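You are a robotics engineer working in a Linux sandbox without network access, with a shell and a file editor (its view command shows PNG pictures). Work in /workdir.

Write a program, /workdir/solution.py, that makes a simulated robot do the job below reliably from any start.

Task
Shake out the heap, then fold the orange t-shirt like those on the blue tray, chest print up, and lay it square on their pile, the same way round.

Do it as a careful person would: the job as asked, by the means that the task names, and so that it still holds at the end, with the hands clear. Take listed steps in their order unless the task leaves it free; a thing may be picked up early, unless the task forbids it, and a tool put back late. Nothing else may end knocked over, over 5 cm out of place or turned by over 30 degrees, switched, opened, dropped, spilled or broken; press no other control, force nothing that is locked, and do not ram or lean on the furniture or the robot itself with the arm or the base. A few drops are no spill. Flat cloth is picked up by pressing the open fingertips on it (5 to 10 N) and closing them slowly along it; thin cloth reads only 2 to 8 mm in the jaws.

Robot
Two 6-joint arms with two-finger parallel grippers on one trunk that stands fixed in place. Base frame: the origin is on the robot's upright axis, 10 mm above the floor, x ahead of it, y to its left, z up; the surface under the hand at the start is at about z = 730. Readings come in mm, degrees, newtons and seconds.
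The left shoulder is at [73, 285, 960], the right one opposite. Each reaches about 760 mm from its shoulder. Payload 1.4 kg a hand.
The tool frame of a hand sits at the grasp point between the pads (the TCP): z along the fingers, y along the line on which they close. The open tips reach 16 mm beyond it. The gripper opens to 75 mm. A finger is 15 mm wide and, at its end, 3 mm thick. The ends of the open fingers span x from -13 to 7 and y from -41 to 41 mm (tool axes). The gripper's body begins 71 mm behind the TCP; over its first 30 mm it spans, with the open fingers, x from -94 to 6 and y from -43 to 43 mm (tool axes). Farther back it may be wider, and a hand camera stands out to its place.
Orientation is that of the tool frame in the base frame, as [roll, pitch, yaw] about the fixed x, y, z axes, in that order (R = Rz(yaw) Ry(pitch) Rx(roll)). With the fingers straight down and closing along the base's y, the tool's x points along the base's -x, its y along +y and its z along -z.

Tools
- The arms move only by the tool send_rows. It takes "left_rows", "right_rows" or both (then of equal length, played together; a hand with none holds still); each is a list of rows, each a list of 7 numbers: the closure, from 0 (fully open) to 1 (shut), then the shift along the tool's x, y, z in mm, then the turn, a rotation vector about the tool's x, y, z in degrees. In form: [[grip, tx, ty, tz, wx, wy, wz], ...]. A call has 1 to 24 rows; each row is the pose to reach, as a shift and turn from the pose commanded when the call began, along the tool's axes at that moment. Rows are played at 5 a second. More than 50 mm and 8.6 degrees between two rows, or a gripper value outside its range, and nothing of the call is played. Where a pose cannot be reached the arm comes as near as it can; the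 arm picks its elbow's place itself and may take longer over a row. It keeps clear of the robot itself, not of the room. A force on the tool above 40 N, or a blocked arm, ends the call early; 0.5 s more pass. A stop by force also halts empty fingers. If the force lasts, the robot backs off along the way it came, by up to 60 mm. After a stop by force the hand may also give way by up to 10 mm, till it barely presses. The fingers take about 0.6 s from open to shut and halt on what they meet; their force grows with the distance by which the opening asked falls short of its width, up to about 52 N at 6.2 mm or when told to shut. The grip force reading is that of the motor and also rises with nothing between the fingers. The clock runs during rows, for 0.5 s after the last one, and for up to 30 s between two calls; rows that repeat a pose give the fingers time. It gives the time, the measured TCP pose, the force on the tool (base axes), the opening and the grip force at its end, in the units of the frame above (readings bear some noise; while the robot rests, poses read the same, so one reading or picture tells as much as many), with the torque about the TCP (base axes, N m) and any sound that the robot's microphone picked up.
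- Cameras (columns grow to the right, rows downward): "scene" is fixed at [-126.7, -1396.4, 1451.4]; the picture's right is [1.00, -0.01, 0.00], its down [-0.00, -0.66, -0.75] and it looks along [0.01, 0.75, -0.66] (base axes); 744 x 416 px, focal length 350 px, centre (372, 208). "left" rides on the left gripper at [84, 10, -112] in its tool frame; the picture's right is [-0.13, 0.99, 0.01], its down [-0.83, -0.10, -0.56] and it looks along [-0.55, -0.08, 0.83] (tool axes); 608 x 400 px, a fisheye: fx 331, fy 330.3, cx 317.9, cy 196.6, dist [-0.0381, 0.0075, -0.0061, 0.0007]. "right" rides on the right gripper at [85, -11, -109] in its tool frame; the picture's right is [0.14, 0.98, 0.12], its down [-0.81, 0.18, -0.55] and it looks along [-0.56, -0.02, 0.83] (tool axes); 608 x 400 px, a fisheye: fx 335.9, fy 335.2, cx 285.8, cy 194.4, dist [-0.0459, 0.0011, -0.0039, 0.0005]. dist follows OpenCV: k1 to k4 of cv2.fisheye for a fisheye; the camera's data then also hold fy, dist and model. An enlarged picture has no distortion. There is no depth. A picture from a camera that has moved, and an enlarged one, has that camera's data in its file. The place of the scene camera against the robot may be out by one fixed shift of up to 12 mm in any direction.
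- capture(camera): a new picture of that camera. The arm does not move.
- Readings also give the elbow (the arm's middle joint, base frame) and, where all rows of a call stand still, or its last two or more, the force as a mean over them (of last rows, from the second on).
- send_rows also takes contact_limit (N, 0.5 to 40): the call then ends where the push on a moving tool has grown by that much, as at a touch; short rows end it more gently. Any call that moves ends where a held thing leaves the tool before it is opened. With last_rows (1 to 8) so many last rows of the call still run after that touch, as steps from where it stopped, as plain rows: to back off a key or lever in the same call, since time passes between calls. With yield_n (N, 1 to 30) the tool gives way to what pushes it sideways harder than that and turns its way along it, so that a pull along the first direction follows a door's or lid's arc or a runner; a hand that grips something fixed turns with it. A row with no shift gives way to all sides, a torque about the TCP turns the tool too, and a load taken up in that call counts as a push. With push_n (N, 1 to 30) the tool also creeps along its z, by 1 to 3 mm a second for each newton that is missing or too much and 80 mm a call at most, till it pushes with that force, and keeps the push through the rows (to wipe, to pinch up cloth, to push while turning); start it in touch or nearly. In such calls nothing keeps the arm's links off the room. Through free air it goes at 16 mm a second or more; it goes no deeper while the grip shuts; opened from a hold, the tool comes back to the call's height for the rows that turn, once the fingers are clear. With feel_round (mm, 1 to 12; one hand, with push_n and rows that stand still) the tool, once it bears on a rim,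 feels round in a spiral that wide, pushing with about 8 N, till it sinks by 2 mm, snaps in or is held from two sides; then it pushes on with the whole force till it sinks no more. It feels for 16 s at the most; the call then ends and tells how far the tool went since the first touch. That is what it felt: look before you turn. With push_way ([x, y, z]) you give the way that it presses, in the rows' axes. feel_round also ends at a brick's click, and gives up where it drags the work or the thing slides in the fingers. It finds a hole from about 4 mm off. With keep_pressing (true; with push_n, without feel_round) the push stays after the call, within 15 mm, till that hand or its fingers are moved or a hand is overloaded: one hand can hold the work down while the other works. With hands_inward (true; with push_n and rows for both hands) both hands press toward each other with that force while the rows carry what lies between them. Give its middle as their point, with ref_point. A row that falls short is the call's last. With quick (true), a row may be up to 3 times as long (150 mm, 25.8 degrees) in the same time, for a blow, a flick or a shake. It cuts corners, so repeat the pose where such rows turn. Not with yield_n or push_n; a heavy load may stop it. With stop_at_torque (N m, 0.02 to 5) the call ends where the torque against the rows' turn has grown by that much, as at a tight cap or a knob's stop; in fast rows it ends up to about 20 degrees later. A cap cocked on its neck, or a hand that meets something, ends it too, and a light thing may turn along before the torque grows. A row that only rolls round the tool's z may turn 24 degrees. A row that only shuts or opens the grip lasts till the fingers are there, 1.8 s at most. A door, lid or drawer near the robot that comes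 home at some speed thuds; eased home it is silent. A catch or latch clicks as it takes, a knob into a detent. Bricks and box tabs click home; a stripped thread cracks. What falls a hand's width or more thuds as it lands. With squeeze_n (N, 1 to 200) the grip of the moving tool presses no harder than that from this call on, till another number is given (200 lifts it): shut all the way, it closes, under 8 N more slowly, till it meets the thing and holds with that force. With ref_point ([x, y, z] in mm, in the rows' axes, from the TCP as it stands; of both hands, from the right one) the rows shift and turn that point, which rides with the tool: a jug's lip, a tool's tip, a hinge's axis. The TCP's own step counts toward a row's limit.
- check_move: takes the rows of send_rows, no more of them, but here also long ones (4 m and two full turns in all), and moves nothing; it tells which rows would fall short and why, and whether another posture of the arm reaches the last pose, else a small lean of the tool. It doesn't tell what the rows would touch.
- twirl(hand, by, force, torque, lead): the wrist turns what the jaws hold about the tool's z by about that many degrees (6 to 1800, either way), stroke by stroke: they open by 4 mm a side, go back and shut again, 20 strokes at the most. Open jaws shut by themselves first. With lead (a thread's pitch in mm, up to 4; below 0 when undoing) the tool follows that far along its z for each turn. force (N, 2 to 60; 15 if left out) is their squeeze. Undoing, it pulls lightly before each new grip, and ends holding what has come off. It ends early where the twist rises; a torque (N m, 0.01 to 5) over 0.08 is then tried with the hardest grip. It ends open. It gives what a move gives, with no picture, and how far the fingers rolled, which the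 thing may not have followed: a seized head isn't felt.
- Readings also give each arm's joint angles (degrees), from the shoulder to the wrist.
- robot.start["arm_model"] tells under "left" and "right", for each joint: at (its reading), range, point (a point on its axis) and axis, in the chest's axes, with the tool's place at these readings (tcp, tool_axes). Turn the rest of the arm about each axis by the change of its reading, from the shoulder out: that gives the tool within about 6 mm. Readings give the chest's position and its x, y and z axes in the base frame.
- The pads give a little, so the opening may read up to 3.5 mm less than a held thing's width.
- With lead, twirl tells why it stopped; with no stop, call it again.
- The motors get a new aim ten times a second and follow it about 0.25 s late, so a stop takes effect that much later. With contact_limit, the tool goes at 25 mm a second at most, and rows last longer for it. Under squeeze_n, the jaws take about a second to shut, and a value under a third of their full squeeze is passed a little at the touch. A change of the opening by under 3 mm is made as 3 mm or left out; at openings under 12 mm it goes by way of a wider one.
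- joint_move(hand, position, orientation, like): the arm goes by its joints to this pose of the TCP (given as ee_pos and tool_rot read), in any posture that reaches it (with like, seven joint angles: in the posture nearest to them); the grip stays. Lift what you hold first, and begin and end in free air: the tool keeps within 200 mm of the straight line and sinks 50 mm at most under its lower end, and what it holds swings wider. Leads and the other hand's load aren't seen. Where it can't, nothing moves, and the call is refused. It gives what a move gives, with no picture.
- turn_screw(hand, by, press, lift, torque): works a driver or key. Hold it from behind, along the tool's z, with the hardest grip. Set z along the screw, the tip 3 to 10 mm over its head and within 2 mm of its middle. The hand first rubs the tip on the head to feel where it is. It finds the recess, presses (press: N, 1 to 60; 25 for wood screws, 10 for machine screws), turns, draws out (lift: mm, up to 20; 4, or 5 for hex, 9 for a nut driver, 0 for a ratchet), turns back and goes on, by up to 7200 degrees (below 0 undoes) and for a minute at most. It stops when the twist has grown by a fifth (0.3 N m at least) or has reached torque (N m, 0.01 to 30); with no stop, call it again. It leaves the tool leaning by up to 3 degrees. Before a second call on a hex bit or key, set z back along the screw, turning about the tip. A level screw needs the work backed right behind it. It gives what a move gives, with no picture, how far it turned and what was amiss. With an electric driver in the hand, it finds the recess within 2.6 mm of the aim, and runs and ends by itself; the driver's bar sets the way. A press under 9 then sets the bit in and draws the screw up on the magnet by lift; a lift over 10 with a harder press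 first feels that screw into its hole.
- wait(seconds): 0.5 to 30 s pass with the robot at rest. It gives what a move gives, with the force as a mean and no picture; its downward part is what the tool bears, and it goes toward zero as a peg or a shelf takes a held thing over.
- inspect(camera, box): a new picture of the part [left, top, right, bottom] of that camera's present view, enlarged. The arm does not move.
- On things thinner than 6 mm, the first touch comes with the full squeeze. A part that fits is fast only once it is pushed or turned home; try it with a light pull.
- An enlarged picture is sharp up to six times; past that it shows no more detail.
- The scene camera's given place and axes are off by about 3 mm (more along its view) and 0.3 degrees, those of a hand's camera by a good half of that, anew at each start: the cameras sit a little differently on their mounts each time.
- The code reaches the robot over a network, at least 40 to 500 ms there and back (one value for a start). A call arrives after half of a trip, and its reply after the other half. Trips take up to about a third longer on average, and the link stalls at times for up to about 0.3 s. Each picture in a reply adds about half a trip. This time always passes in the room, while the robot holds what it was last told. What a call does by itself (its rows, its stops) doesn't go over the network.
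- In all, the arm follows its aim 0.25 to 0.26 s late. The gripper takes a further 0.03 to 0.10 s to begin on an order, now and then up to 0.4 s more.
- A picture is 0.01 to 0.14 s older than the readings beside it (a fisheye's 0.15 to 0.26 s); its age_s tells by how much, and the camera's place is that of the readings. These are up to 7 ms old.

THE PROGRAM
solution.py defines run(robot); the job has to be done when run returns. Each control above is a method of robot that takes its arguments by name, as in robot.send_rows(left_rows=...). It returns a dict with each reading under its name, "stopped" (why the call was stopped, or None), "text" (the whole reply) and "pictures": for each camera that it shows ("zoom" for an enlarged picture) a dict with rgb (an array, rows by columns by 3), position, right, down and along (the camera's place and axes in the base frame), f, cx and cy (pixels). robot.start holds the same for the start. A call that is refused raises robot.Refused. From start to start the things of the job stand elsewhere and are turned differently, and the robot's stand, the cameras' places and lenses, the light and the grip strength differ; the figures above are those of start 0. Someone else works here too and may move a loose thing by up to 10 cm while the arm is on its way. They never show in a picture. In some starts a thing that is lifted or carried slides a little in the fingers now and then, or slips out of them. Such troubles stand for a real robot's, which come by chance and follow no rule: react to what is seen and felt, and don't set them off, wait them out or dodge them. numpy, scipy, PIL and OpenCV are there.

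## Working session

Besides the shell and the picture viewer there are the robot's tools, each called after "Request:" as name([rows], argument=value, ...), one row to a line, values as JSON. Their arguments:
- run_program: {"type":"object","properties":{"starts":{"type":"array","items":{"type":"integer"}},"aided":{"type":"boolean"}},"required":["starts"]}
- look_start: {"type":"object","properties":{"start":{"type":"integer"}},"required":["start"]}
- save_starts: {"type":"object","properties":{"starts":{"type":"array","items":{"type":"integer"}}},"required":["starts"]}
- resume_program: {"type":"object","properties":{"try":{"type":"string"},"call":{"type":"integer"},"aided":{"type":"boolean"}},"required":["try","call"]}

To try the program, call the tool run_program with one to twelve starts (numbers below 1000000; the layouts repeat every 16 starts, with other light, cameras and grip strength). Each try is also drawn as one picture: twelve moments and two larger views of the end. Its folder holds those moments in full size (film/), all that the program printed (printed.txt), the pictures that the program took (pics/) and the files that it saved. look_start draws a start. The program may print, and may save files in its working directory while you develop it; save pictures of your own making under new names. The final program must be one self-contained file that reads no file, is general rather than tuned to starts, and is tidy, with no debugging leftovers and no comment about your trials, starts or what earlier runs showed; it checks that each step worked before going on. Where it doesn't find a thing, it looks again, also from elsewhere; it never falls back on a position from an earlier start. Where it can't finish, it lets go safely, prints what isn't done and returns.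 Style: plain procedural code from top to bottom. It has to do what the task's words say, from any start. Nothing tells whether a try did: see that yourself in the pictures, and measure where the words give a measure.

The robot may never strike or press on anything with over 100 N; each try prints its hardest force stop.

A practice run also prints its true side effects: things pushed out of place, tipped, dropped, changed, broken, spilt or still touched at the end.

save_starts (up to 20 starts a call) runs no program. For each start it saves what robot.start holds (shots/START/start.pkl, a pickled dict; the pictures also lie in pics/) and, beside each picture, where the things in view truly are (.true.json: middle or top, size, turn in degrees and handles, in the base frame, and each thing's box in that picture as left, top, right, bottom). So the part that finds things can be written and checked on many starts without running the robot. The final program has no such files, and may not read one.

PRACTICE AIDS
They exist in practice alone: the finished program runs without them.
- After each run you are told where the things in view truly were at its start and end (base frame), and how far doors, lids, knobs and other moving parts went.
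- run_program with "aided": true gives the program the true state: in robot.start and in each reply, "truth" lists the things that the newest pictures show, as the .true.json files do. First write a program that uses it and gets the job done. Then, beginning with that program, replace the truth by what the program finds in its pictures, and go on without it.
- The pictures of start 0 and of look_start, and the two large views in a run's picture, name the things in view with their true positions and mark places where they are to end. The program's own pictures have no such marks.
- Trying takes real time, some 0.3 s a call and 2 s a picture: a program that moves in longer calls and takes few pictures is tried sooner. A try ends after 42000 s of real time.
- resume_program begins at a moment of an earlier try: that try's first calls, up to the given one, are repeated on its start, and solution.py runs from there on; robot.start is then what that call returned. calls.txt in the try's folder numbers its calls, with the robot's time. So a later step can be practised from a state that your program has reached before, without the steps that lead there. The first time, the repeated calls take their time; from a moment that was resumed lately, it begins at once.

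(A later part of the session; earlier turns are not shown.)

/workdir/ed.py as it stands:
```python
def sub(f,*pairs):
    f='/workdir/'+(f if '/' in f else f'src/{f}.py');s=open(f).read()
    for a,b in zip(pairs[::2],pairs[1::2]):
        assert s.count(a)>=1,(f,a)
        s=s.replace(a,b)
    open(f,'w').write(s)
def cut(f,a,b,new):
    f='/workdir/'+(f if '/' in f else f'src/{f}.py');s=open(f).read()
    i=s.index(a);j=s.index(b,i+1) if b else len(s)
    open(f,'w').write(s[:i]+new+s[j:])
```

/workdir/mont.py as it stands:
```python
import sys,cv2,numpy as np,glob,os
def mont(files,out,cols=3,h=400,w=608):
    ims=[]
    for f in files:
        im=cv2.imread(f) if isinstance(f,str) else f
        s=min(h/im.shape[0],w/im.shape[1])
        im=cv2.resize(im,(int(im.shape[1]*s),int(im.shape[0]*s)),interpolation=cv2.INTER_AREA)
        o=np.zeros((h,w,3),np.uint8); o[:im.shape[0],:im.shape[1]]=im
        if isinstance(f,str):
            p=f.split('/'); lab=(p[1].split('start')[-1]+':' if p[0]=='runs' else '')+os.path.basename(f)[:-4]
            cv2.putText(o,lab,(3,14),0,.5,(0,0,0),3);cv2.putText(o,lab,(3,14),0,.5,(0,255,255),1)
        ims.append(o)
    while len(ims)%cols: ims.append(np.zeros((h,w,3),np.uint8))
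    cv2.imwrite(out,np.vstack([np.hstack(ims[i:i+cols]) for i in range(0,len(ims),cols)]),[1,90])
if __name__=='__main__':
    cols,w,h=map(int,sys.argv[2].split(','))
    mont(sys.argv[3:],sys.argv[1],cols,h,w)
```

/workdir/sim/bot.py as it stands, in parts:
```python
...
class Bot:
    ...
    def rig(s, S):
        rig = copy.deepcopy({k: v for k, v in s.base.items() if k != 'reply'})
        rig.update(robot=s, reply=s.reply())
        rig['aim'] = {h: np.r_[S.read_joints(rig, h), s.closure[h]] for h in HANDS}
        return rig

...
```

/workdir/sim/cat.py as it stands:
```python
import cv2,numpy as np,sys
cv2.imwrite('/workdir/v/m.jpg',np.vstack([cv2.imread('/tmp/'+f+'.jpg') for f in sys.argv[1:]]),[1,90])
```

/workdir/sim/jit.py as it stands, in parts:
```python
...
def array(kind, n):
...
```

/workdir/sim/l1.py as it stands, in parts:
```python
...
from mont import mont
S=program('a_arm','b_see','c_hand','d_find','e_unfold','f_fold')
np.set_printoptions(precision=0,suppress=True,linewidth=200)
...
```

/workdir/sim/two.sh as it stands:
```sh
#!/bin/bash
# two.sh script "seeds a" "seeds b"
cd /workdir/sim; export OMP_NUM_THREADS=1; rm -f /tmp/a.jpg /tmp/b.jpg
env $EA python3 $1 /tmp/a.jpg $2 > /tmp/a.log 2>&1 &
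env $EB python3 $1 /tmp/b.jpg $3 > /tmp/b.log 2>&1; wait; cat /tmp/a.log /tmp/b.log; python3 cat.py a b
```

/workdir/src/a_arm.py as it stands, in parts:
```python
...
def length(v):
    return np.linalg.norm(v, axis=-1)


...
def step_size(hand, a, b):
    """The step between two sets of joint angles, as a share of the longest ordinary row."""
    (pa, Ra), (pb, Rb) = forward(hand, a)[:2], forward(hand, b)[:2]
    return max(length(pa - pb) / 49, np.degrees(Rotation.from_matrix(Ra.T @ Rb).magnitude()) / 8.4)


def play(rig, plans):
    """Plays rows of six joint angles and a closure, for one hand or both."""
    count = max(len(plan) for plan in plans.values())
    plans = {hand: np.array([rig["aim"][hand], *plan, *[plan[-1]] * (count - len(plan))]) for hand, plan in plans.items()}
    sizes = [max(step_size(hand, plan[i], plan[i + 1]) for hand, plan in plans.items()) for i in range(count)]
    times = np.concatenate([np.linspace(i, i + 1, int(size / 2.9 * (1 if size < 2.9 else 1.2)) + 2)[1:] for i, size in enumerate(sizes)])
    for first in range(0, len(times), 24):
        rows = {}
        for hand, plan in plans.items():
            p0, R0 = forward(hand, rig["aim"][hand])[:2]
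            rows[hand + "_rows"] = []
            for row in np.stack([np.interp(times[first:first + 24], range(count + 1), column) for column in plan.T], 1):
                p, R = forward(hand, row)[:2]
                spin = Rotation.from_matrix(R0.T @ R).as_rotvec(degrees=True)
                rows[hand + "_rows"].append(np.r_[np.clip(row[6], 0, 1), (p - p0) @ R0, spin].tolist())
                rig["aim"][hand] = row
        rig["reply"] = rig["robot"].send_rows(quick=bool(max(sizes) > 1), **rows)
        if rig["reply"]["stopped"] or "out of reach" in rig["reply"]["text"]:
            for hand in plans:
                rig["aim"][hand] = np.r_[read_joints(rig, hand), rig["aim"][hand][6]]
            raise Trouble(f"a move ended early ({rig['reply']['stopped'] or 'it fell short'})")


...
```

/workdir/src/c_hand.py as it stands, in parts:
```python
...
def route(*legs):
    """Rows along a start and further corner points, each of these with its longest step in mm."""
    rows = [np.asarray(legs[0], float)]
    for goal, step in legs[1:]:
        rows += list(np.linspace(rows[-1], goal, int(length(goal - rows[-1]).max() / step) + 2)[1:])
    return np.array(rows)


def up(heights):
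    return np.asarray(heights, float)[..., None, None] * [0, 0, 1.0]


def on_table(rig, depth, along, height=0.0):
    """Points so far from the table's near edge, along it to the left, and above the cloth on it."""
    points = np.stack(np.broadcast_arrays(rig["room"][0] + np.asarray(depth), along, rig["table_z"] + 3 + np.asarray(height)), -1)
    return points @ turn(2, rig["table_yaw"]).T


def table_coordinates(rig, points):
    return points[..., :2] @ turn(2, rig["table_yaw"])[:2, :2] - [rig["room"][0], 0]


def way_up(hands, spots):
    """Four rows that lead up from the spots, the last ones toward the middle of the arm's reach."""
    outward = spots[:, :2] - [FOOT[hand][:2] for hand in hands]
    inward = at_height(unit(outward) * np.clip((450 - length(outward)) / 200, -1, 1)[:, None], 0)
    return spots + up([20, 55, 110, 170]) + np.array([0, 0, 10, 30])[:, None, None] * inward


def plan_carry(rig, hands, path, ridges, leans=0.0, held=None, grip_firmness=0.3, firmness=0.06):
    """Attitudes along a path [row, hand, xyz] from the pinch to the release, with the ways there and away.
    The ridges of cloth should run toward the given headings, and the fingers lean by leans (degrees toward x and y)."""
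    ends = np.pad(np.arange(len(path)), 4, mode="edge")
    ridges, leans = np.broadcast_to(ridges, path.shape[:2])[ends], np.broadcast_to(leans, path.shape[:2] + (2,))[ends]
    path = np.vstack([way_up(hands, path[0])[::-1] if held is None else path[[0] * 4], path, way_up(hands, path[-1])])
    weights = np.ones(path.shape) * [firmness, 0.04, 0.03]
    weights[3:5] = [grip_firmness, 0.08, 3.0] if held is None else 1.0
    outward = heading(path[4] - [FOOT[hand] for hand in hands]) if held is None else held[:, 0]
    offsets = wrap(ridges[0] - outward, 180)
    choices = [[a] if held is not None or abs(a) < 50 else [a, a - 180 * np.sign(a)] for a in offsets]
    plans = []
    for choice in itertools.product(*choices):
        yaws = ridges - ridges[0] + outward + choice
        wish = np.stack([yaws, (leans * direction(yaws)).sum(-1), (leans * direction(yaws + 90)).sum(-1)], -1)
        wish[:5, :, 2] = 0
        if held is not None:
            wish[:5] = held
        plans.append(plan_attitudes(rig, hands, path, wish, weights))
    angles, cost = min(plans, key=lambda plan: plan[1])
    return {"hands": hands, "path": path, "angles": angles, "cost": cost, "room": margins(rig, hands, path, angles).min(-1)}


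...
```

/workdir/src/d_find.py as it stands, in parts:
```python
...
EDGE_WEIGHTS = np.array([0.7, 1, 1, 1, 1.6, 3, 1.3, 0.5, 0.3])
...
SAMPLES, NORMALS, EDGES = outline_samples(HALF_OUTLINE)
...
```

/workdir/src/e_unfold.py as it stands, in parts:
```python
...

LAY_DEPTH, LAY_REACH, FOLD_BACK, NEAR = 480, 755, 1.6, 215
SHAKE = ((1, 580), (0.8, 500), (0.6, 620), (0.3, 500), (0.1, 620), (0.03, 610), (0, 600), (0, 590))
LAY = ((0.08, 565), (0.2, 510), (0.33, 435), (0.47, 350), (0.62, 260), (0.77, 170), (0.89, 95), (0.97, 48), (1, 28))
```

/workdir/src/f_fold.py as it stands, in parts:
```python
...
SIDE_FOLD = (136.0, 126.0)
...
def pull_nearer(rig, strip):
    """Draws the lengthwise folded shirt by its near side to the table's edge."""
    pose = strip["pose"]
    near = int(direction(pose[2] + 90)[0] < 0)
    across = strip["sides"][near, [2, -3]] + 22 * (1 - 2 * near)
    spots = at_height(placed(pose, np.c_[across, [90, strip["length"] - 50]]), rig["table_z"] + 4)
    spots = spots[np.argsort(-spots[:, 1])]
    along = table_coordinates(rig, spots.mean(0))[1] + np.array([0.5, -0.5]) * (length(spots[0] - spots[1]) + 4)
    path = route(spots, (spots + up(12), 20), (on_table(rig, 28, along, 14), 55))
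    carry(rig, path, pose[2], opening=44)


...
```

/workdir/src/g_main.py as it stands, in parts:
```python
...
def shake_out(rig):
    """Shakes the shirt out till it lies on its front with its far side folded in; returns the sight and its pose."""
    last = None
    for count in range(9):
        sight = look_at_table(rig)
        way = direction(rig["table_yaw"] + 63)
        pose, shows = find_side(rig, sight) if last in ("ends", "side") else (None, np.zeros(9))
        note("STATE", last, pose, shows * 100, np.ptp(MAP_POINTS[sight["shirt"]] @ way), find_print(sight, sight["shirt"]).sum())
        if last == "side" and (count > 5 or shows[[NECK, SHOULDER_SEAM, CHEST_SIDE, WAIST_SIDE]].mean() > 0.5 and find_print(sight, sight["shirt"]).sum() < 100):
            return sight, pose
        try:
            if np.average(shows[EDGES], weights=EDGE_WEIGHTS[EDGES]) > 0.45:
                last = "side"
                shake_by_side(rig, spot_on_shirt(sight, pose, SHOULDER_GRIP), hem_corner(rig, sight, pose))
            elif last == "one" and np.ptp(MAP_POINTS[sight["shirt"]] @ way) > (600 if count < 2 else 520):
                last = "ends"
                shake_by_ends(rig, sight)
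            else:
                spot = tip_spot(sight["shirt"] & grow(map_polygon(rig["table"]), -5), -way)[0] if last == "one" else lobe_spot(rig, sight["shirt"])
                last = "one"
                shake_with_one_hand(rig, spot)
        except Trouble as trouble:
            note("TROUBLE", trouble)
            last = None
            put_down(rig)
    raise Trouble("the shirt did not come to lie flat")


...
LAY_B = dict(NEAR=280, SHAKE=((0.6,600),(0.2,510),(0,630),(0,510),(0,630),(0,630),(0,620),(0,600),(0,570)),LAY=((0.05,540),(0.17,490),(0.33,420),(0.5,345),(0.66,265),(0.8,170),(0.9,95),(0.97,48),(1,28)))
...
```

View /workdir/v/m.jpg

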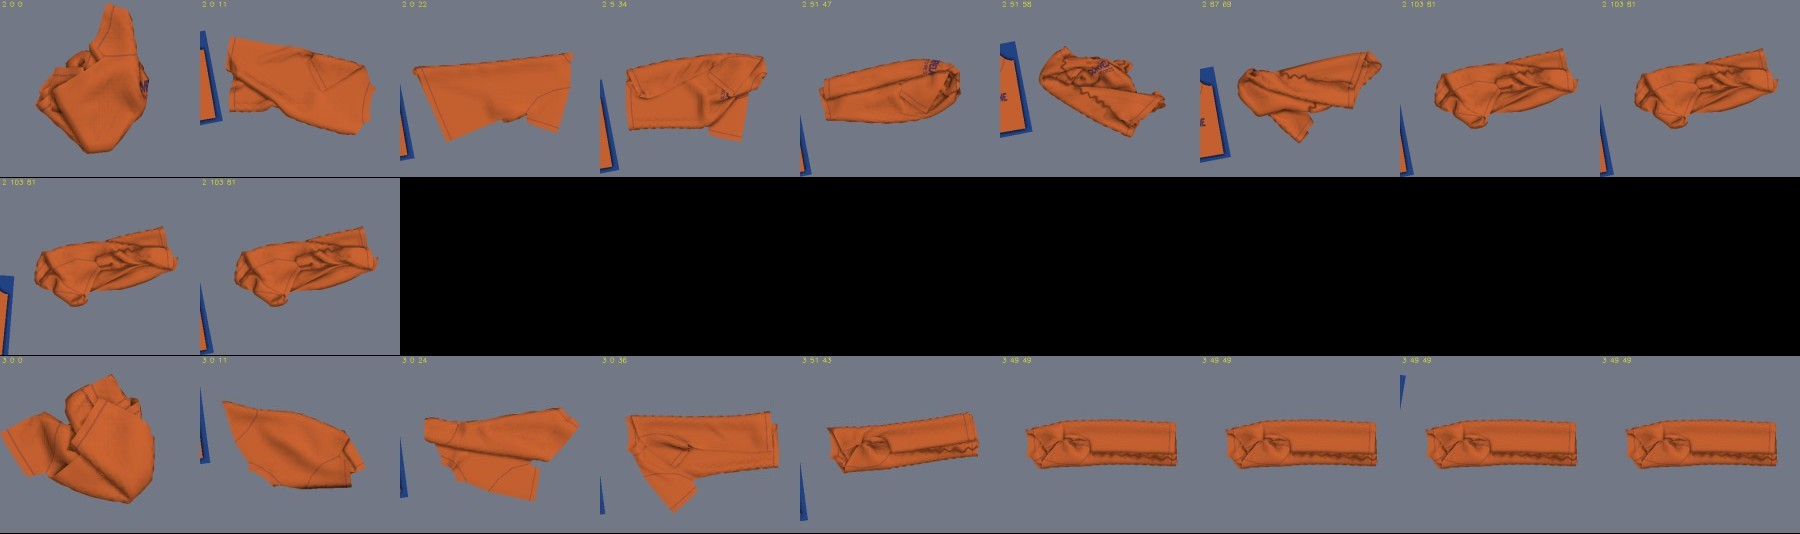

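```bash
cd /workdir && export OMP_NUM_THREADS=1 && python3 - <<'E'
from ed import *
sub('c_hand','''    path = np.vstack([way_up(hands, path[0])[::-1] if held is None else path[[0] * 4], path, way_up(hands, path[-1])])''',
'''    path = np.vstack([way_up(rig, hands, path[0])[::-1], path, way_up(rig, hands, path[-1])])''',
'''def way_up(hands, spots):
    """Four rows that lead up from the spots, the last ones toward the middle of the arm's reach."""
''','''def way_up(rig, hands, spots):
    """Four rows that lead up from spots near the table, the last ones toward the middle of the arm's reach."""
    if spots[:, 2].min() > rig["table_z"] + 170:
        return np.array([spots] * 4)
''')
E
cat > /tmp/variants.py <<'E'
[dict(NEAR=205,SHAKE=((0.8,585),(0.5,590),(0.25,590),(0.1,580),(0,565),(0,545),(0,520)),LAY=((0,490),(0,455),(0.02,420),(0.1,385),(0.24,340),(0.4,280),(0.56,210),(0.72,135),(0.86,70),(0.96,36),(1,28))),
dict(NEAR=205,SHAKE=((0.8,585),(0.5,590),(0.25,590),(0.1,580),(0,565),(0,545),(0,520)),LAY=((0.02,500),(0.08,470),(0.16,435),(0.25,390),(0.35,340),(0.46,285),(0.58,220),(0.72,145),(0.86,75),(0.96,36),(1,28))),
dict(NEAR=200,SHAKE=((0.8,585),(0.5,590),(0.25,590),(0.1,580),(0,565),(0,545),(0,520)),LAY=((0,490),(0,450),(0,400),(0,340),(0,280),(0.03,220),(0.12,160),(0.26,110),(0.42,70),(0.58,45),(0.74,30),(0.88,28),(0.97,28),(1,28))),
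dict(NEAR=100,SHAKE=((0.9,630),(0.7,650),(0.45,650),(0.2,650),(0.05,640),(0,620),(0,600)),LAY=((0.02,570),(0.07,535),(0.14,495),(0.23,445),(0.34,385),(0.46,315),(0.59,240),(0.72,160),(0.85,85),(0.95,40),(1,28))),
]
E
time OP=side sim/two.sh l1.py "1 2 5" "3 4 6"
```

```text
1 [99. 84. 99. 92.]
2 [95. 90. 96. 94.]
right hand out of reach row 13 [  93. -667. 1446.] [-108.   45.   22.  -86.   44.  118.]
a move ended early (it fell short)
right hand out of reach row 2 [ 444. -294. 1182.] [-8. 14. 46. 91.  5. 88.]
ERR Trouble('a move ended early (it fell short)') ['l1.py:28', 'c_hand.py:30', 'c_hand.py:108', 'a_arm.py:223', 'a_arm.py:210']
3 [98. 88. 99. 99.]
4 [91. 83. 95. 89.]
6 [98. 91. 95. 91.][ WARN:0@0.007] global loadsave.cpp:275 findDecoder imread_('/tmp/a.jpg'): can't open/read file: check file path/integrity
Traceback (most recent call last):
  File "/workdir/sim/cat.py", line 2, in <module>
    cv2.imwrite('/workdir/v/m.jpg',np.vstack([cv2.imread('/tmp/'+f+'.jpg') for f in sys.argv[1:]]),[1,90])
                                   ~~~~~~~~~^^^^^^^^^^^^^^^^^^^^^^^^^^^^^^^^^^^^^^^^^^^^^^^^^^^^^^
ValueError: all the input arrays must have same number of dimensions, but the array at index 0 has 2 dimension(s) and the array at index 1 has 3 dimension(s)

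real	1m45.927s
user	3m24.122s
sys	0m1.053s
```

View /workdir/v/m.jpg

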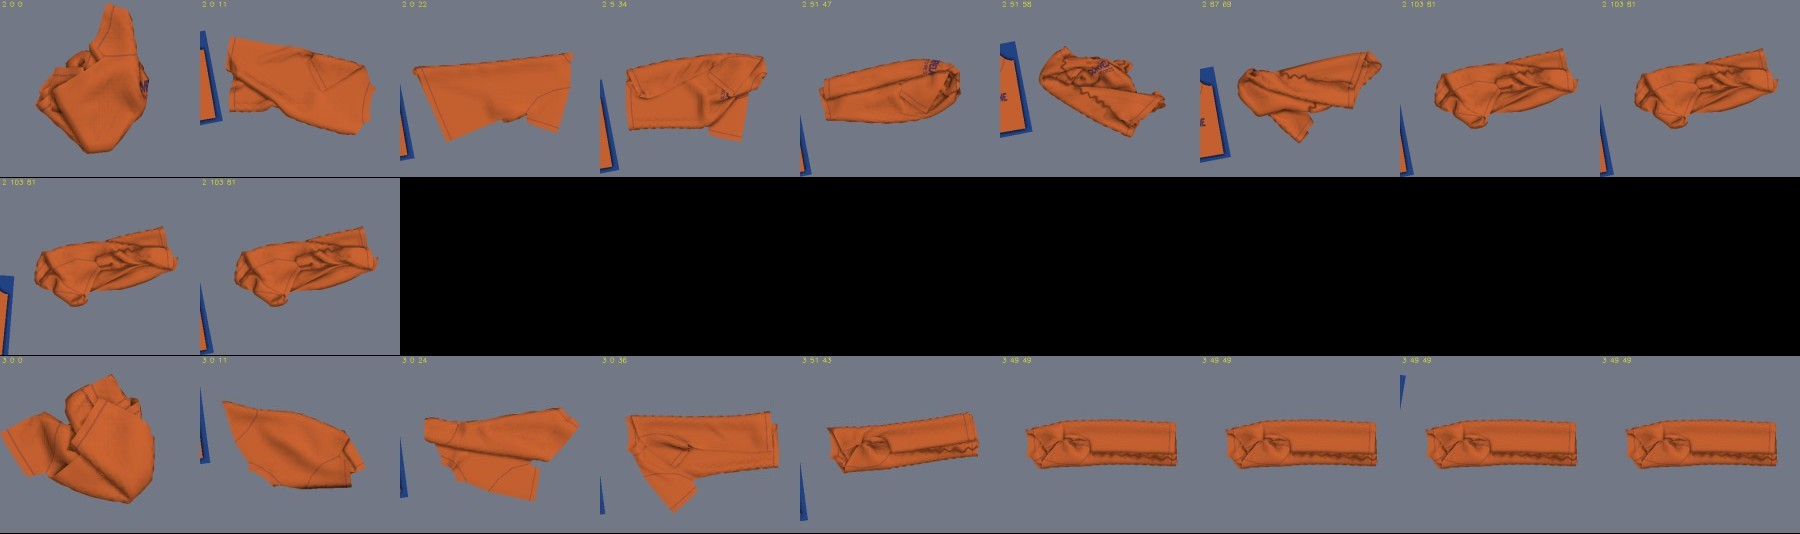

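View /tmp/b.jpg

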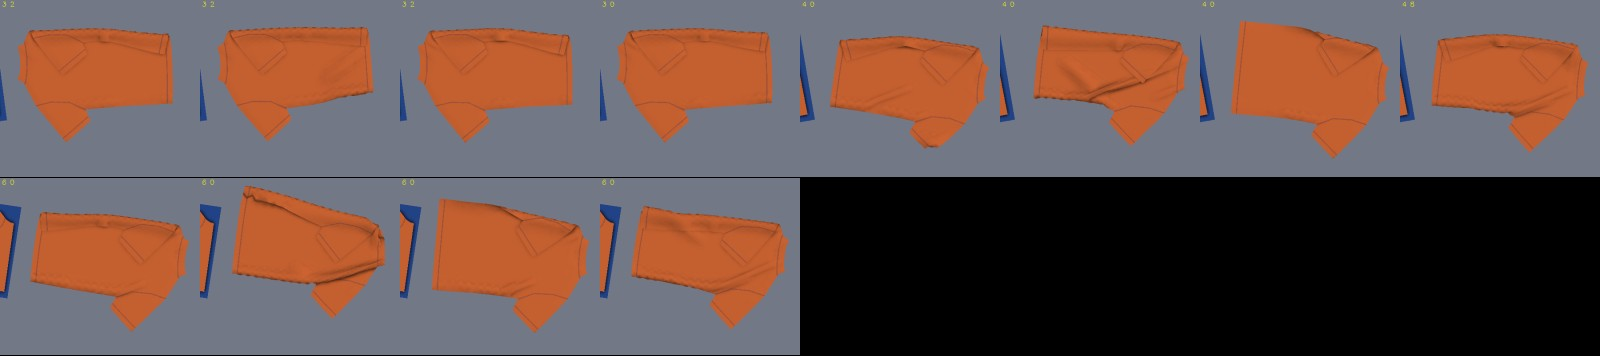

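```bash
cd /workdir && export OMP_NUM_THREADS=1 && python3 - <<'E'
from ed import *
cut('e_unfold','LAY_DEPTH, LAY_REACH, FOLD_BACK, NEAR =',None,'''LAY_DEPTH, LAY_REACH, FOLD_BACK, NEAR = 480, 755, 1.6, 200
SHAKE = ((1, 580), (0.95, 500), (0.8, 610), (0.5, 500), (0.25, 600), (0.1, 580), (0, 565), (0, 545), (0, 520))
LAY = ((0, 490), (0, 450), (0, 400), (0, 340), (0, 280), (0.03, 220), (0.12, 160), (0.26, 110), (0.42, 70), (0.58, 45), (0.74, 30), (0.88, 28), (0.97, 28), (1, 28))
''')
E
cat > /tmp/variants.py <<'E'
[{},
dict(NEAR=205,LAY=((0,490),(0,455),(0.02,420),(0.1,385),(0.24,340),(0.4,280),(0.56,210),(0.72,135),(0.86,70),(0.96,36),(1,28))),
]
E
time OP=ends sim/two.sh l1.py "1 2 3 4" "5 6 7 8"
```

```text
1 [59. 96.]
2 [85. 90.]
3 [84. 86.]
4 [49. 66.]
5 [56. 37.]
6 [83. 89.]
7 [87. 85.]
8 [71. 74.]
real	1m25.044s
user	2m47.624s
sys	0m1.035s
```

View /workdir/v/m.jpg

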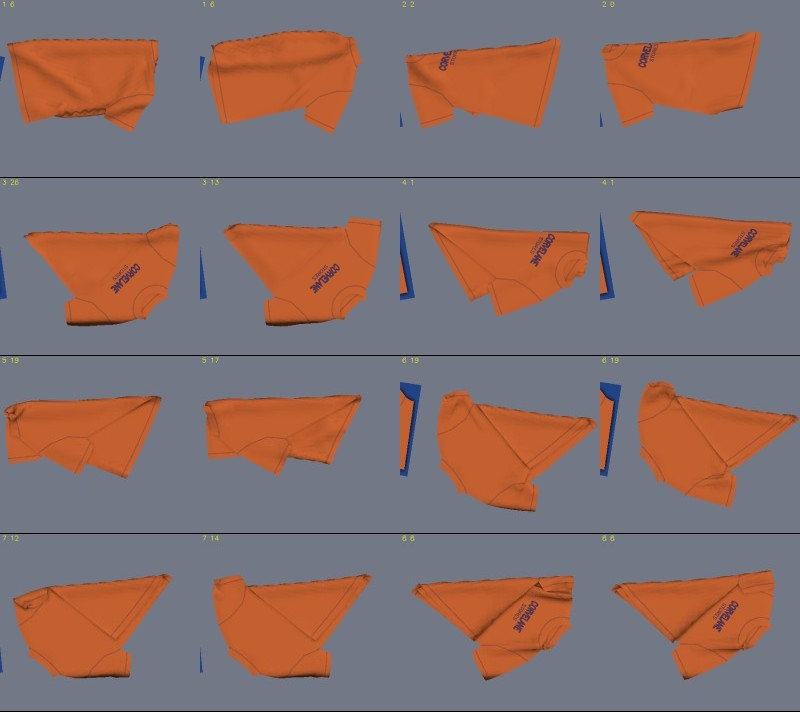

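```bash
cd /workdir && export OMP_NUM_THREADS=1 && python3 - <<'E'
from ed import *
cut('g_main','LAY_B = ',None,'''LAY_B = dict(NEAR=205,LAY=((0,490),(0,455),(0.02,420),(0.1,385),(0.24,340),(0.4,280),(0.56,210),(0.72,135),(0.86,70),(0.96,36),(1,28)))
VARIANTS = {1: dict(LAY_B, FOLD_BACK=2.6), 3: dict(FOLD_BACK=2.6, SIDE_FOLD=(136, 105)), 4: dict(LAY_B, FOLD_BACK=2.1, SIDE_FOLD=(136, 115)), 9: dict(FOLD_BACK=2.1, SIDE_FOLD=(136, 115)), 6: LAY_B}
''')
sub('g_main','weights=EDGE_WEIGHTS[EDGES]) > 0.45','weights=EDGE_WEIGHTS[EDGES]) > 0.55')
E
./build.sh src/a_arm.py src/b_see.py src/c_hand.py src/d_find.py src/e_unfold.py src/f_fold.py src/dev.py src/g_main.py; time S_FOLD_BACK=2.6 S_SIDE_FOLD="(136,110)" sim/two.sh m1.py "2 5" "3 4" | cut -c1-200
```

```text
STATE None None [0. 0. 0. 0. 0. 0. 0. 0. 0.] 296.28544435478153 0
STATE one None [0. 0. 0. 0. 0. 0. 0. 0. 0.] 686.4549690601661 0
plan shake_by_ends 16 180 2.0 4 [-138.  -38.    0.   62.   -1.   -0.] [-107.   -8.   62.   81.   -6.  -59.] 11.0
plan shake_by_ends 31 527 -5.0 11 [-101.   -3.   65.   81.   -1.  -65.] [-85.   5.  13.  91.  -4. -29.] 17.0
STATE ends [ 748. -483.  113.    1.] [ 2.  1. 99. 99. 96.  0.  0. 95. 98.] 674.7699772292334 0
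plan shake_by_side 34 485 -2.0 11 [-96.   4.  73. -94.  10.  68.] [-86.   5.  23. -94.   9.  57.] 14.0
STATE side [ 813. -372.  126.    1.] [18. 49. 61. 99. 99. 92. 88.  2.  1.] 609.3278459716015 0
plan shake_by_side 34 688 -4.0 13 [-96.   3.  73. -93.  14.  67.] [-86.   6.  24. -94.   9.  57.] 16.0
STATE side [ 633. -492.   95.    1.] [51. 66. 96. 93. 89. 93. 96. 89. 60.] 637.2898874797163 0
plan fold_in_half 24 194 4.0 4 [11. -4. -0. 17. 40.  0.] [  4.   0. -13.   1.  13.  38.] 11.0
TRAY [599. 242.  11.] [538. 194.  -4.] [481. 377.] 10.961061767193172
TRAY [461. 355.] -4.378476031430248
plan lay_on_pile 35 305 6.0 13 [-179.    2.   -0.   -2.   18.    0.] [-275.    2.  -15.  -78.   11.   53.] 38.0
  20.   23.   89.]
 [   1.   15. -696. -253.   17.   21.   91.]
 [   1.   50. -692. -222.   15.   20.   92.]
 [   1.   99. -685. -191.   14.   19.   93.]
 [   1.  150. -679. -160.   13.   18.   94.]]

STATE None None [0. 0. 0. 0. 0. 0. 0. 0. 0.] 306.5588828351358 835
STATE one None [0. 0. 0. 0. 0. 0. 0. 0. 0.] 648.145660111553 0
plan shake_by_ends 31 413 -4.0 12 [-100.    1.   66.   79.   -3.  -62.] [-87.   7.  20.  93.  -5. -20.] 15.0
STATE ends [ 619. -484.   79.    1.] [ 72. 100.  98.  87. 100.  98.  99.  19.  42.] 641.9424943096716 0
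STATE side [ 596. -292.   26.    1.] [48. 66. 99. 33. 73. 64.  0.  0.  0.] 616.1580893195203 0
STATE one None [0. 0. 0. 0. 0. 0. 0. 0. 0.] 644.8790029909405 0
plan shake_by_ends 31 543 -6.0 12 [-100.    0.   67.   79.   -2.  -63.] [-87.   7.  20.  93.  -5. -21.] 16.0
STATE ends [615. 170. 284.  -1.] [59. 30. 86. 96. 99. 97. 86. 22. 29.] 598.645431997873 2202
plan shake_by_side 16 249 0.0 4 [-73.   5.   0. 109. -38.  -1.] [-97.  12.  67.  83. -10. -67.] 12.0
plan shake_by_side 34 307 2.0 12 [-96.  10.  68.  83.  -5. -71.] [-91.  11.  42.  93.  -4. -26.] 13.0
STATE side [ 786. -237.  168.   -1.] [56. 33. 94. 32. 97. 91.  0.  0.  0.] 583.9570840460578 0
plan fold_near_side 18 1231 -10.0 13 [-15.  37.  -0.  -9.  40.   0.] [ 38.  31. -67. -22.  -0.  63.] 28.0
out of reach: arms meet, row 9
^^^^^^^^^^^^^^^
  File "/workdir/src/a_arm.py", line 210, in play
    raise Trouble(f"a move ended early ({rig['reply']['stopped'] or 'it fell short'})")
S.Trouble: a move ended early (it fell short)

out of reach: arms meet, row 2
ERR Trouble('a move ended early (it fell short)') ['m1.py:29', 'g_main.py:65', 'g_main.py:41', 'a_arm.py:223', 'a_arm.py:210']
STATE None None [0. 0. 0. 0. 0. 0. 0. 0. 0.] 429.9032921584936 0
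STATE one None [0. 0. 0. 0. 0. 0. 0. 0. 0.] 667.494172405442 0
STATE ends [324.  11. 315.  -1.] [87. 93. 94. 70. 90. 98. 98. 72. 11.] 624.9587310246184 0
STATE side [598. 106. 270.  -1.] [ 77.  97.  99. 100. 100.  78.  98.  42.  52.] 672.6797012236057 484
STATE side [588. 124. 274.  -1.] [ 84.  99.  99. 100. 100.  97.  99.  72.  81.] 676.6627438421172 0
plan fold_in_half 26 202 5.0 4 [-161.   17.    0.   14.    7.    0.] [-179.    9.    1.   -1.    3.   40.] 7.0
TRAY [609. 205.   8.] [537. 160.  -9.] [519. 350.] 7.572822870212247
TRAY [493. 325.] -9.500769126960764
plan lay_on_pile 35 805 -0.0 4 [-30.  44.  -1. -34.  -1.   0.] [ 81.   4. -15.  84.  51. -32.] 18.0
TRAY [635. 403.] -90.48323145152341
STATE None None [0. 0. 0. 0. 0. 0. 0. 0. 0.] 324.82096596601565 190
STATE one None [0. 0. 0. 0. 0. 0. 0. 0. 0.] 680.6439154483493 0
STATE ends [320. -46. 309.  -1.] [ 91.  98. 100.  41.  37.  75.  99.  82.  18.] 612.1626272120409 0
STATE side [573.  12. 269.  -1.] [56. 83. 99. 87. 68. 72. 92. 59. 70.] 664.8383905416538 146
STATE side [585.  33. 262.  -1.] [87. 36. 93. 98. 97. 95. 99. 99. 89.] 699.3035377717738 0
plan fold_in_half 27 165 5.0 4 [-168.   19.    0.    1.   -1.    0.] [-179.   12.   -1.   -6.    2.   41.] 7.0
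TRAY [600. 180.  10.] [541. 144.  -4.] [514. 323.] 9.875140205728245
TRAY [493. 302.] -4.077930485083141
plan lay_on_pile 35 2009 -16.0 20 [-39.  47.  -1. -31. -11.   1.] [ 87.   3. -13.  95.  38. -41.] 26.0
right hand out of reach row 6 [ 237. -227.  740.] [  9.  25. 143.  17.   6.  41.]
^^^^^^^^^^^^^^^
  File "/workdir/src/a_arm.py", line 210, in play
    raise Trouble(f"a move ended early ({rig['reply']['stopped'] or 'it fell short'})")
S.Trouble: a move ended early (it fell short)

real	2m16.330s
user	4m26.924s
sys	0m1.284s
```

View /workdir/v/m.jpg

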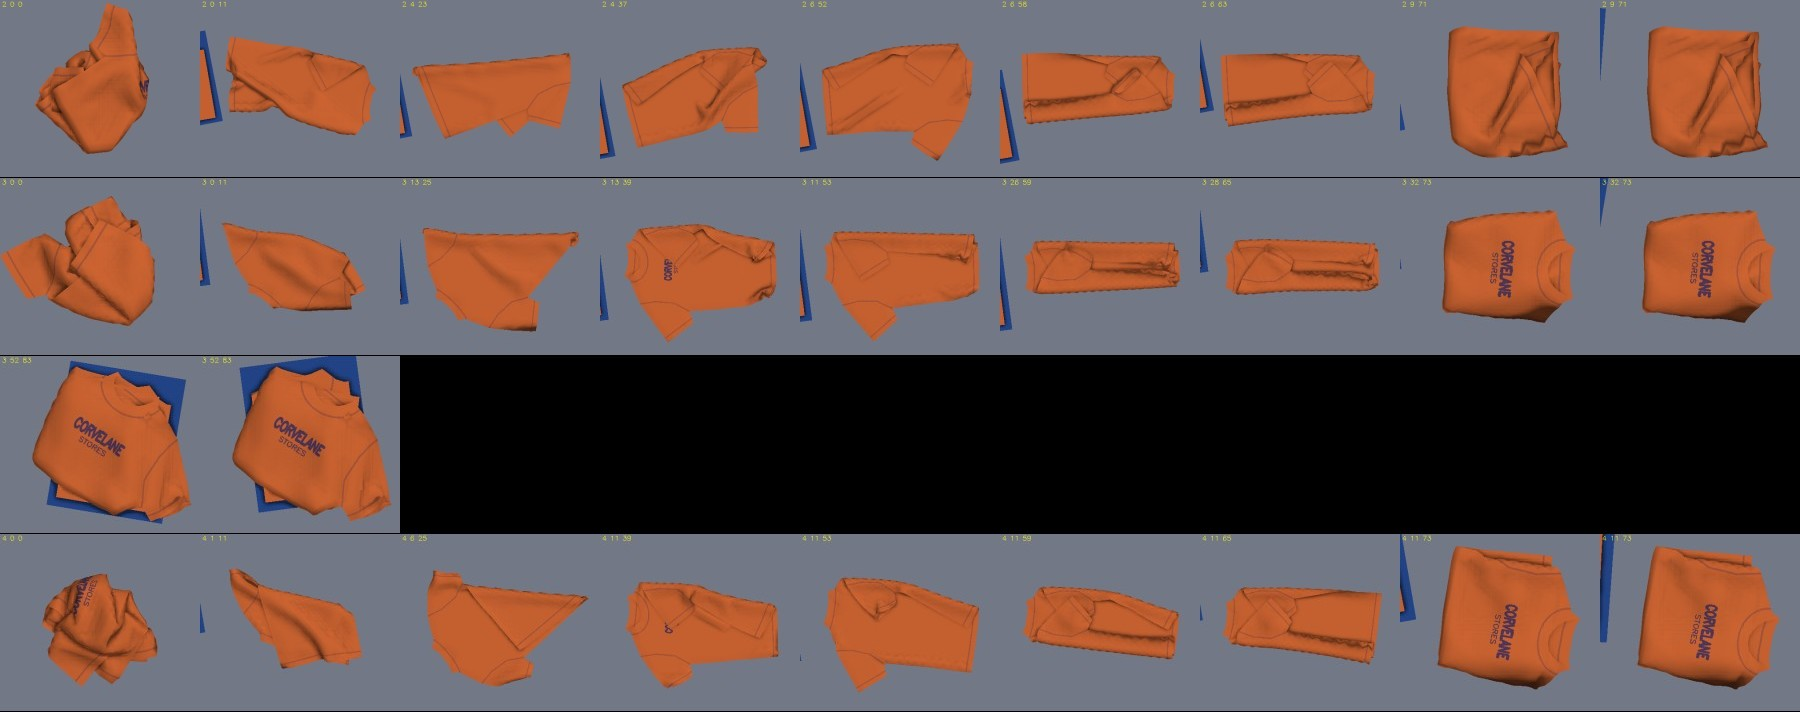

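```bash
cd /workdir && export OMP_NUM_THREADS=1 && python3 - <<'E'
from ed import *
sub('a_arm','''    return max(length(pa - pb) / 49, np.degrees(Rotation.from_matrix(Ra.T @ Rb).magnitude()) / 8.4)
''','''    return max(length(pa - pb) / 49, np.degrees(Rotation.from_matrix(Ra.T @ Rb).magnitude()) / 8.4, np.abs(a - b).max() / 15)
''','''    times = np.concatenate([np.linspace(i, i + 1, int(size / 2.9 * (1 if size < 2.9 else 1.2)) + 2)[1:] for i, size in enumerate(sizes)])
''','''    times = []
    for i in range(count):
        parts = 1
        while any(step_size(hand, a, b) > 2.95 for hand, plan in plans.items() for a, b in itertools.pairwise(np.linspace(*plan[i:i + 2], parts + 1))):
            parts += 1
        times += list(np.linspace(i, i + 1, parts + 1)[1:])
''')
sub('f_fold','''    path = route(spots, (spots + up(12), 20), (on_table(rig, 28, along, 14), 55))''','''    depth = max(32, 290 - on_table(rig, 0, -100)[0])
    path = route(spots, (spots + up(12), 20), (on_table(rig, depth, along, 14), 55))''')
E
./build.sh src/a_arm.py src/b_see.py src/c_hand.py src/d_find.py src/e_unfold.py src/f_fold.py src/dev.py src/g_main.py; time S_FOLD_BACK=2.6 S_SIDE_FOLD="(136,110)" sim/two.sh m1.py "2" "4" | cut -c1-200 | grep -v STATE
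```

```text
plan fold_in_half 24 2878 -23.0 4 [  4. -20.   0.  34.  55.   1.] [ 7.  8. -9.  1. 33. 32.] 41.0
h(rig, plan, **how)
    ~~~~~^^^^^^^^^^^^^^^^^^
  File "/workdir/src/c_hand.py", line 114, in pinch
    raise Trouble("the spot to pinch is out of reach")
S.Trouble: the spot to pinch is out of reach

TRAY [599. 242.  11.] [538. 194.  -4.] [481. 377.] 10.961061767193172
TRAY [461. 355.] -4.349508141465051
plan slide 14 56 3.0 13 [-4.  7.  0.] [11. 19. 10.] 10.0
TRAY [481. 377.] 10.961061767193172
plan fold_in_half 27 64 8.0 4 [-12.  13.  -0. -12.  -0.   0.] [-11.   3.   2. -10.   0.  47.] 7.0
TRAY [600. 180.  10.] [541. 144.  -4.] [514. 323.] 9.875140205728245
TRAY [493. 302.] -4.077930485083141
plan lay_on_pile 35 903 -0.0 18 [-42.  43.  -1. -52.   3.   0.] [ 87.   3. -13.  92.  44. -39.] 16.0
TRAY [667. 364.] -87.75728935134913
real	1m13.000s
user	2m0.407s
sys	0m0.921s
```

```bash
cd /workdir && export OMP_NUM_THREADS=1 && python3 - <<'E'
from ed import *
sub('f_fold','''    along = table_coordinates(rig, spots.mean(0))[1] + np''','''    along = min(table_coordinates(rig, spots.mean(0))[1], -275 - 5 * rig["table_yaw"]) + np''')
E
./build.sh src/a_arm.py src/b_see.py src/c_hand.py src/d_find.py src/e_unfold.py src/f_fold.py src/dev.py src/g_main.py; python3 -m pyflakes solution.py 2>&1 | head; python3 -c "
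import solution"
```

```text
python3.13: No module named pyflakes
```

Request:
run_program(starts=[0,1,3,4,6,9], aided=true)

```text
start 0: the program ran to its end; ended at 231 s after 286 calls; force stops 0; side effects: shirt on the floor; picture: runs/008_start0/film.png
truly, at the start (base frame, mm): orange t-shirt middle [479.0, -250.0, 769.0], its own corners (two of the hem, then the upper outer ends) [[434.0, -151.0, 739.0], [470.0, -196.0, 732.0], [372.0, -171.0, 738.0], [547.0, -155.0, 731.0]], the middle of its top edge [469.0, -351.0, 735.0], 13% lying open
truly, at the end (base frame, mm): orange t-shirt middle [206.0, 142.0, 43.0], its own corners (two of the hem, then the upper outer ends) [[-25.0, 217.0, 48.0], [118.0, 184.0, 57.0], [245.0, -24.0, 2.0], [356.0, 189.0, -9.0]], the middle of its top edge [152.0, 194.0, -4.0], 18% lying open

start 1: the program ran to its end; ended at 296 s after 311 calls; force stops 0; side effects: none; picture: runs/008_start1/film.png
truly, at the start (base frame, mm): orange t-shirt middle [434.0, -290.0, 774.0], its own corners (two of the hem, then the upper outer ends) [[516.0, -186.0, 735.0], [496.0, -222.0, 735.0], [382.0, -182.0, 739.0], [437.0, -193.0, 735.0]], the middle of its top edge [401.0, -361.0, 760.0], 15% lying open
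truly, at the end (base frame, mm): orange t-shirt middle [412.0, -284.0, 741.0], its own corners (two of the hem, then the upper outer ends) [[435.0, -138.0, 735.0], [599.0, 70.0, 753.0], [341.0, -352.0, 758.0], [340.0, -611.0, 706.0]], the middle of its top edge [210.0, -332.0, 669.0], 43% lying open

start 3: the program crashed; ended at 212 s after 210 calls; force stops 0; side effects: shirt is still touched; picture: runs/008_start3/film.png
truly, at the start (base frame, mm): orange t-shirt middle [482.0, -255.0, 774.0], its own corners (two of the hem, then the upper outer ends) [[535.0, -164.0, 733.0], [521.0, -200.0, 733.0], [372.0, -214.0, 733.0], [468.0, -172.0, 732.0]], the middle of its top edge [465.0, -318.0, 756.0], 13% lying open; folded orange t-shirt middle [478.0, 383.0, 763.0]; folded orange t-shirt middle [474.0, 376.0, 744.0]; shirt tray middle [479.0, 379.0, 737.0], turned -79.0 degrees
truly, at the end (base frame, mm): orange t-shirt middle [454.0, 37.0, 762.0], its own corners (two of the hem, then the upper outer ends) [[289.0, -282.0, 733.0], [584.0, 46.0, 774.0], [240.0, 188.0, 808.0], [516.0, 108.0, 741.0]], the middle of its top edge [507.0, 204.0, 733.0], 30% lying open; folded orange t-shirt middle [478.0, 383.0, 763.0]; folded orange t-shirt middle [474.0, 376.0, 744.0]; shirt tray middle [479.0, 379.0, 737.0], turned -79.0 degrees
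Traceback (most recent call last):
  File "solution.py", line 1176, in job
    fold_near_side(rig, sight, pose)
    ~~~~~~~~~~~~~~^^^^^^^^^^^^^^^^^^
  File "solution.py", line 905, in fold_near_side
    carry(rig, np.array(path)[:, ::order], pose[2], leans, opening=44)
    ~~~~~^^^^^^^^^^^^^^^^^^^^^^^^^^^^^^^^^^^^^^^^^^^^^^^^^^^^^^^^^^^^^
  File "solution.py", line 888, in carry
    follow(rig, plan, slice(5, -4))
    ~~~~~~^^^^^^^^^^^^^^^^^^^^^^^^^
  File "solution.py", line 1111, in follow
    plain_follow(rig, plan, rows, *a, **k)
    ~~~~~~~~~~~~^^^^^^^^^^^^^^^^^^^^^^^^^^
  File "solution.py", line 585, in follow
    play(rig, {hand: [np.r_[motor_joints(rig, hand, path[k, i], axes[k, i], forces[k, i]), closures[k]] for k in range(len(path))]
    ~~~~^^^^^^^^^^^^^^^^^^^^^^^^^^^^^^^^^^^^^^^^^^^^^^^^^^^^^^^^^^^^^^^^^^^^^^^^^^^^^^^^^^^^^^^^^^^^^^^^^^^^^^^^^^^^^^^^^^^^^^^^^^
  File "solution.py", line 215, in play
    raise Trouble(f"a move ended early ({rig['reply']['stopped'] or 'it fell short'})")
<run_path>.Trouble: a move ended early (it fell short)

During handling of the above exception, another exception occurred:

Traceback (most recent call last):
  File "solution.py", line 1169, in run
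    job(rig)
    ~~~^^^^^
  File "solution.py", line 1184, in job
    put_down(rig)
    ~~~~~~~~^^^^^
  File "solution.py", line 1158, in put_down
    go(rig, {hand: np.r_[motor_joints(rig, hand, spots[hand], attitude(0, 20)), hand in holding] for hand in HANDS})
    ~~^^^^^^^^^^^^^^^^^^^^^^^^^^^^^^^^^^^^^^^^^^^^^^^^^^^^^^^^^^^^^^^^^^^^^^^^^^^^^^^^^^^^^^^^^^^^^^^^^^^^^^^^^^^^^^
  File "solution.py", line 228, in go
    play(rig, {hand: plan + plan[-1:] * rest for hand, plan in plans.items()})
    ~~~~^^^^^^^^^^^^^^^^^^^^^^^^^^^^^^^^^^^^^^^^^^^^^^^^^^^^^^^^^^^^^^^^^^^^^^
  File "solution.py", line 215, in play
    raise Trouble(f"a move ended early ({rig['reply']['stopped'] or 'it fell short'})")
<run_path>.Trouble: a move ended early (it fell short)

start 4: the program ran to its end; ended at 253 s after 281 calls; force stops 0; side effects: none; picture: runs/008_start4/film.png
truly, at the start (base frame, mm): orange t-shirt middle [501.0, -322.0, 776.0], its own corners (two of the hem, then the upper outer ends) [[457.0, -378.0, 735.0], [474.0, -330.0, 735.0], [590.0, -371.0, 740.0], [442.0, -411.0, 735.0]], the middle of its top edge [418.0, -236.0, 737.0], 13% lying open
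truly, at the end (base frame, mm): orange t-shirt middle [662.0, -285.0, 748.0], its own corners (two of the hem, then the upper outer ends) [[544.0, -162.0, 735.0], [758.0, 104.0, 749.0], [761.0, -346.0, 740.0], [539.0, -521.0, 735.0]], the middle of its top edge [624.0, -555.0, 735.0], 31% lying open

start 6: the program crashed; ended at 228 s after 153 calls; force stops 1, the hardest at 73 N; side effects: none; picture: runs/008_start6/film.png
truly, at the start (base frame, mm): orange t-shirt middle [499.0, -289.0, 779.0], its own corners (two of the hem, then the upper outer ends) [[580.0, -201.0, 743.0], [562.0, -234.0, 743.0], [434.0, -186.0, 771.0], [498.0, -181.0, 742.0]], the middle of its top edge [444.0, -344.0, 789.0], 15% lying open
truly, at the end (base frame, mm): orange t-shirt middle [672.0, -133.0, 755.0], its own corners (two of the hem, then the upper outer ends) [[669.0, -516.0, 749.0], [678.0, -428.0, 765.0], [669.0, 92.0, 794.0], [759.0, -7.0, 766.0]], the middle of its top edge [686.0, 139.0, 764.0], 30% lying open; folded orange t-shirt middle [505.0, 413.0, 773.0]; folded orange t-shirt middle [498.0, 408.0, 754.0]; shirt tray middle [504.0, 409.0, 747.0], turned -100.0 degrees
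Traceback (most recent call last):
  File "solution.py", line 1176, in job
    fold_near_side(rig, sight, pose)
    ~~~~~~~~~~~~~~^^^^^^^^^^^^^^^^^^
  File "solution.py", line 905, in fold_near_side
    carry(rig, np.array(path)[:, ::order], pose[2], leans, opening=44)
    ~~~~~^^^^^^^^^^^^^^^^^^^^^^^^^^^^^^^^^^^^^^^^^^^^^^^^^^^^^^^^^^^^^
  File "solution.py", line 888, in carry
    follow(rig, plan, slice(5, -4))
    ~~~~~~^^^^^^^^^^^^^^^^^^^^^^^^^
  File "solution.py", line 1111, in follow
    plain_follow(rig, plan, rows, *a, **k)
    ~~~~~~~~~~~~^^^^^^^^^^^^^^^^^^^^^^^^^^
  File "solution.py", line 585, in follow
    play(rig, {hand: [np.r_[motor_joints(rig, hand, path[k, i], axes[k, i], forces[k, i]), closures[k]] for k in range(len(path))]
    ~~~~^^^^^^^^^^^^^^^^^^^^^^^^^^^^^^^^^^^^^^^^^^^^^^^^^^^^^^^^^^^^^^^^^^^^^^^^^^^^^^^^^^^^^^^^^^^^^^^^^^^^^^^^^^^^^^^^^^^^^^^^^^
  File "solution.py", line 215, in play
    raise Trouble(f"a move ended early ({rig['reply']['stopped'] or 'it fell short'})")
<run_path>.Trouble: a move ended early (stopped in row 10 (left hand): the force on the tool passed its limit at 73 N (the readings are from after the stop); the commanded pose is now the measured one)

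During handling of the above exception, another exception occurred:

Traceback (most recent call last):
  File "solution.py", line 1169, in run
    job(rig)
    ~~~^^^^^
  File "solution.py", line 1185, in job
    sight = look_at_table(rig)
  File "solution.py", line 1061, in look_at_table
    travel(rig, {"left": np.r_[q * MIRROR, 1], "right": np.r_[q, 1]}, rest=1)
    ~~~~~~^^^^^^^^^^^^^^^^^^^^^^^^^^^^^^^^^^^^^^^^^^^^^^^^^^^^^^^^^^^^^^^^^^^
  File "solution.py", line 598, in travel
    go(rig, stop, rest)
    ~~^^^^^^^^^^^^^^^^^
  File "solution.py", line 228, in go
    play(rig, {hand: plan + plan[-1:] * rest for hand, plan in plans.items()})
    ~~~~^^^^^^^^^^^^^^^^^^^^^^^^^^^^^^^^^^^^^^^^^^^^^^^^^^^^^^^^^^^^^^^^^^^^^^
  File "solution.py", line 215, in play
    raise Trouble(f"a move ended early ({rig['reply']['stopped'] or 'it fell short'})")
<run_path>.Trouble: a move ended early (it fell short)

start 9: the program ran to its end; ended at 318 s after 249 calls; force stops 0; side effects: none; picture: runs/008_start9/film.png
truly, at the start (base frame, mm): orange t-shirt middle [453.0, -256.0, 781.0], its own corners (two of the hem, then the upper outer ends) [[406.0, -385.0, 736.0], [435.0, -336.0, 736.0], [514.0, -352.0, 736.0], [457.0, -337.0, 757.0]], the middle of its top edge [470.0, -202.0, 767.0], 14% lying open; folded orange t-shirt middle [522.0, 402.0, 767.0]; folded orange t-shirt middle [517.0, 396.0, 748.0]; shirt tray middle [522.0, 398.0, 740.0], turned -90.0 degrees
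truly, at the end (base frame, mm): orange t-shirt middle [483.0, -206.0, 762.0], its own corners (two of the hem, then the upper outer ends) [[557.0, 21.0, 736.0], [466.0, -20.0, 736.0], [378.0, -454.0, 735.0], [466.0, -257.0, 748.0]], the middle of its top edge [446.0, -332.0, 759.0], 25% lying open
```

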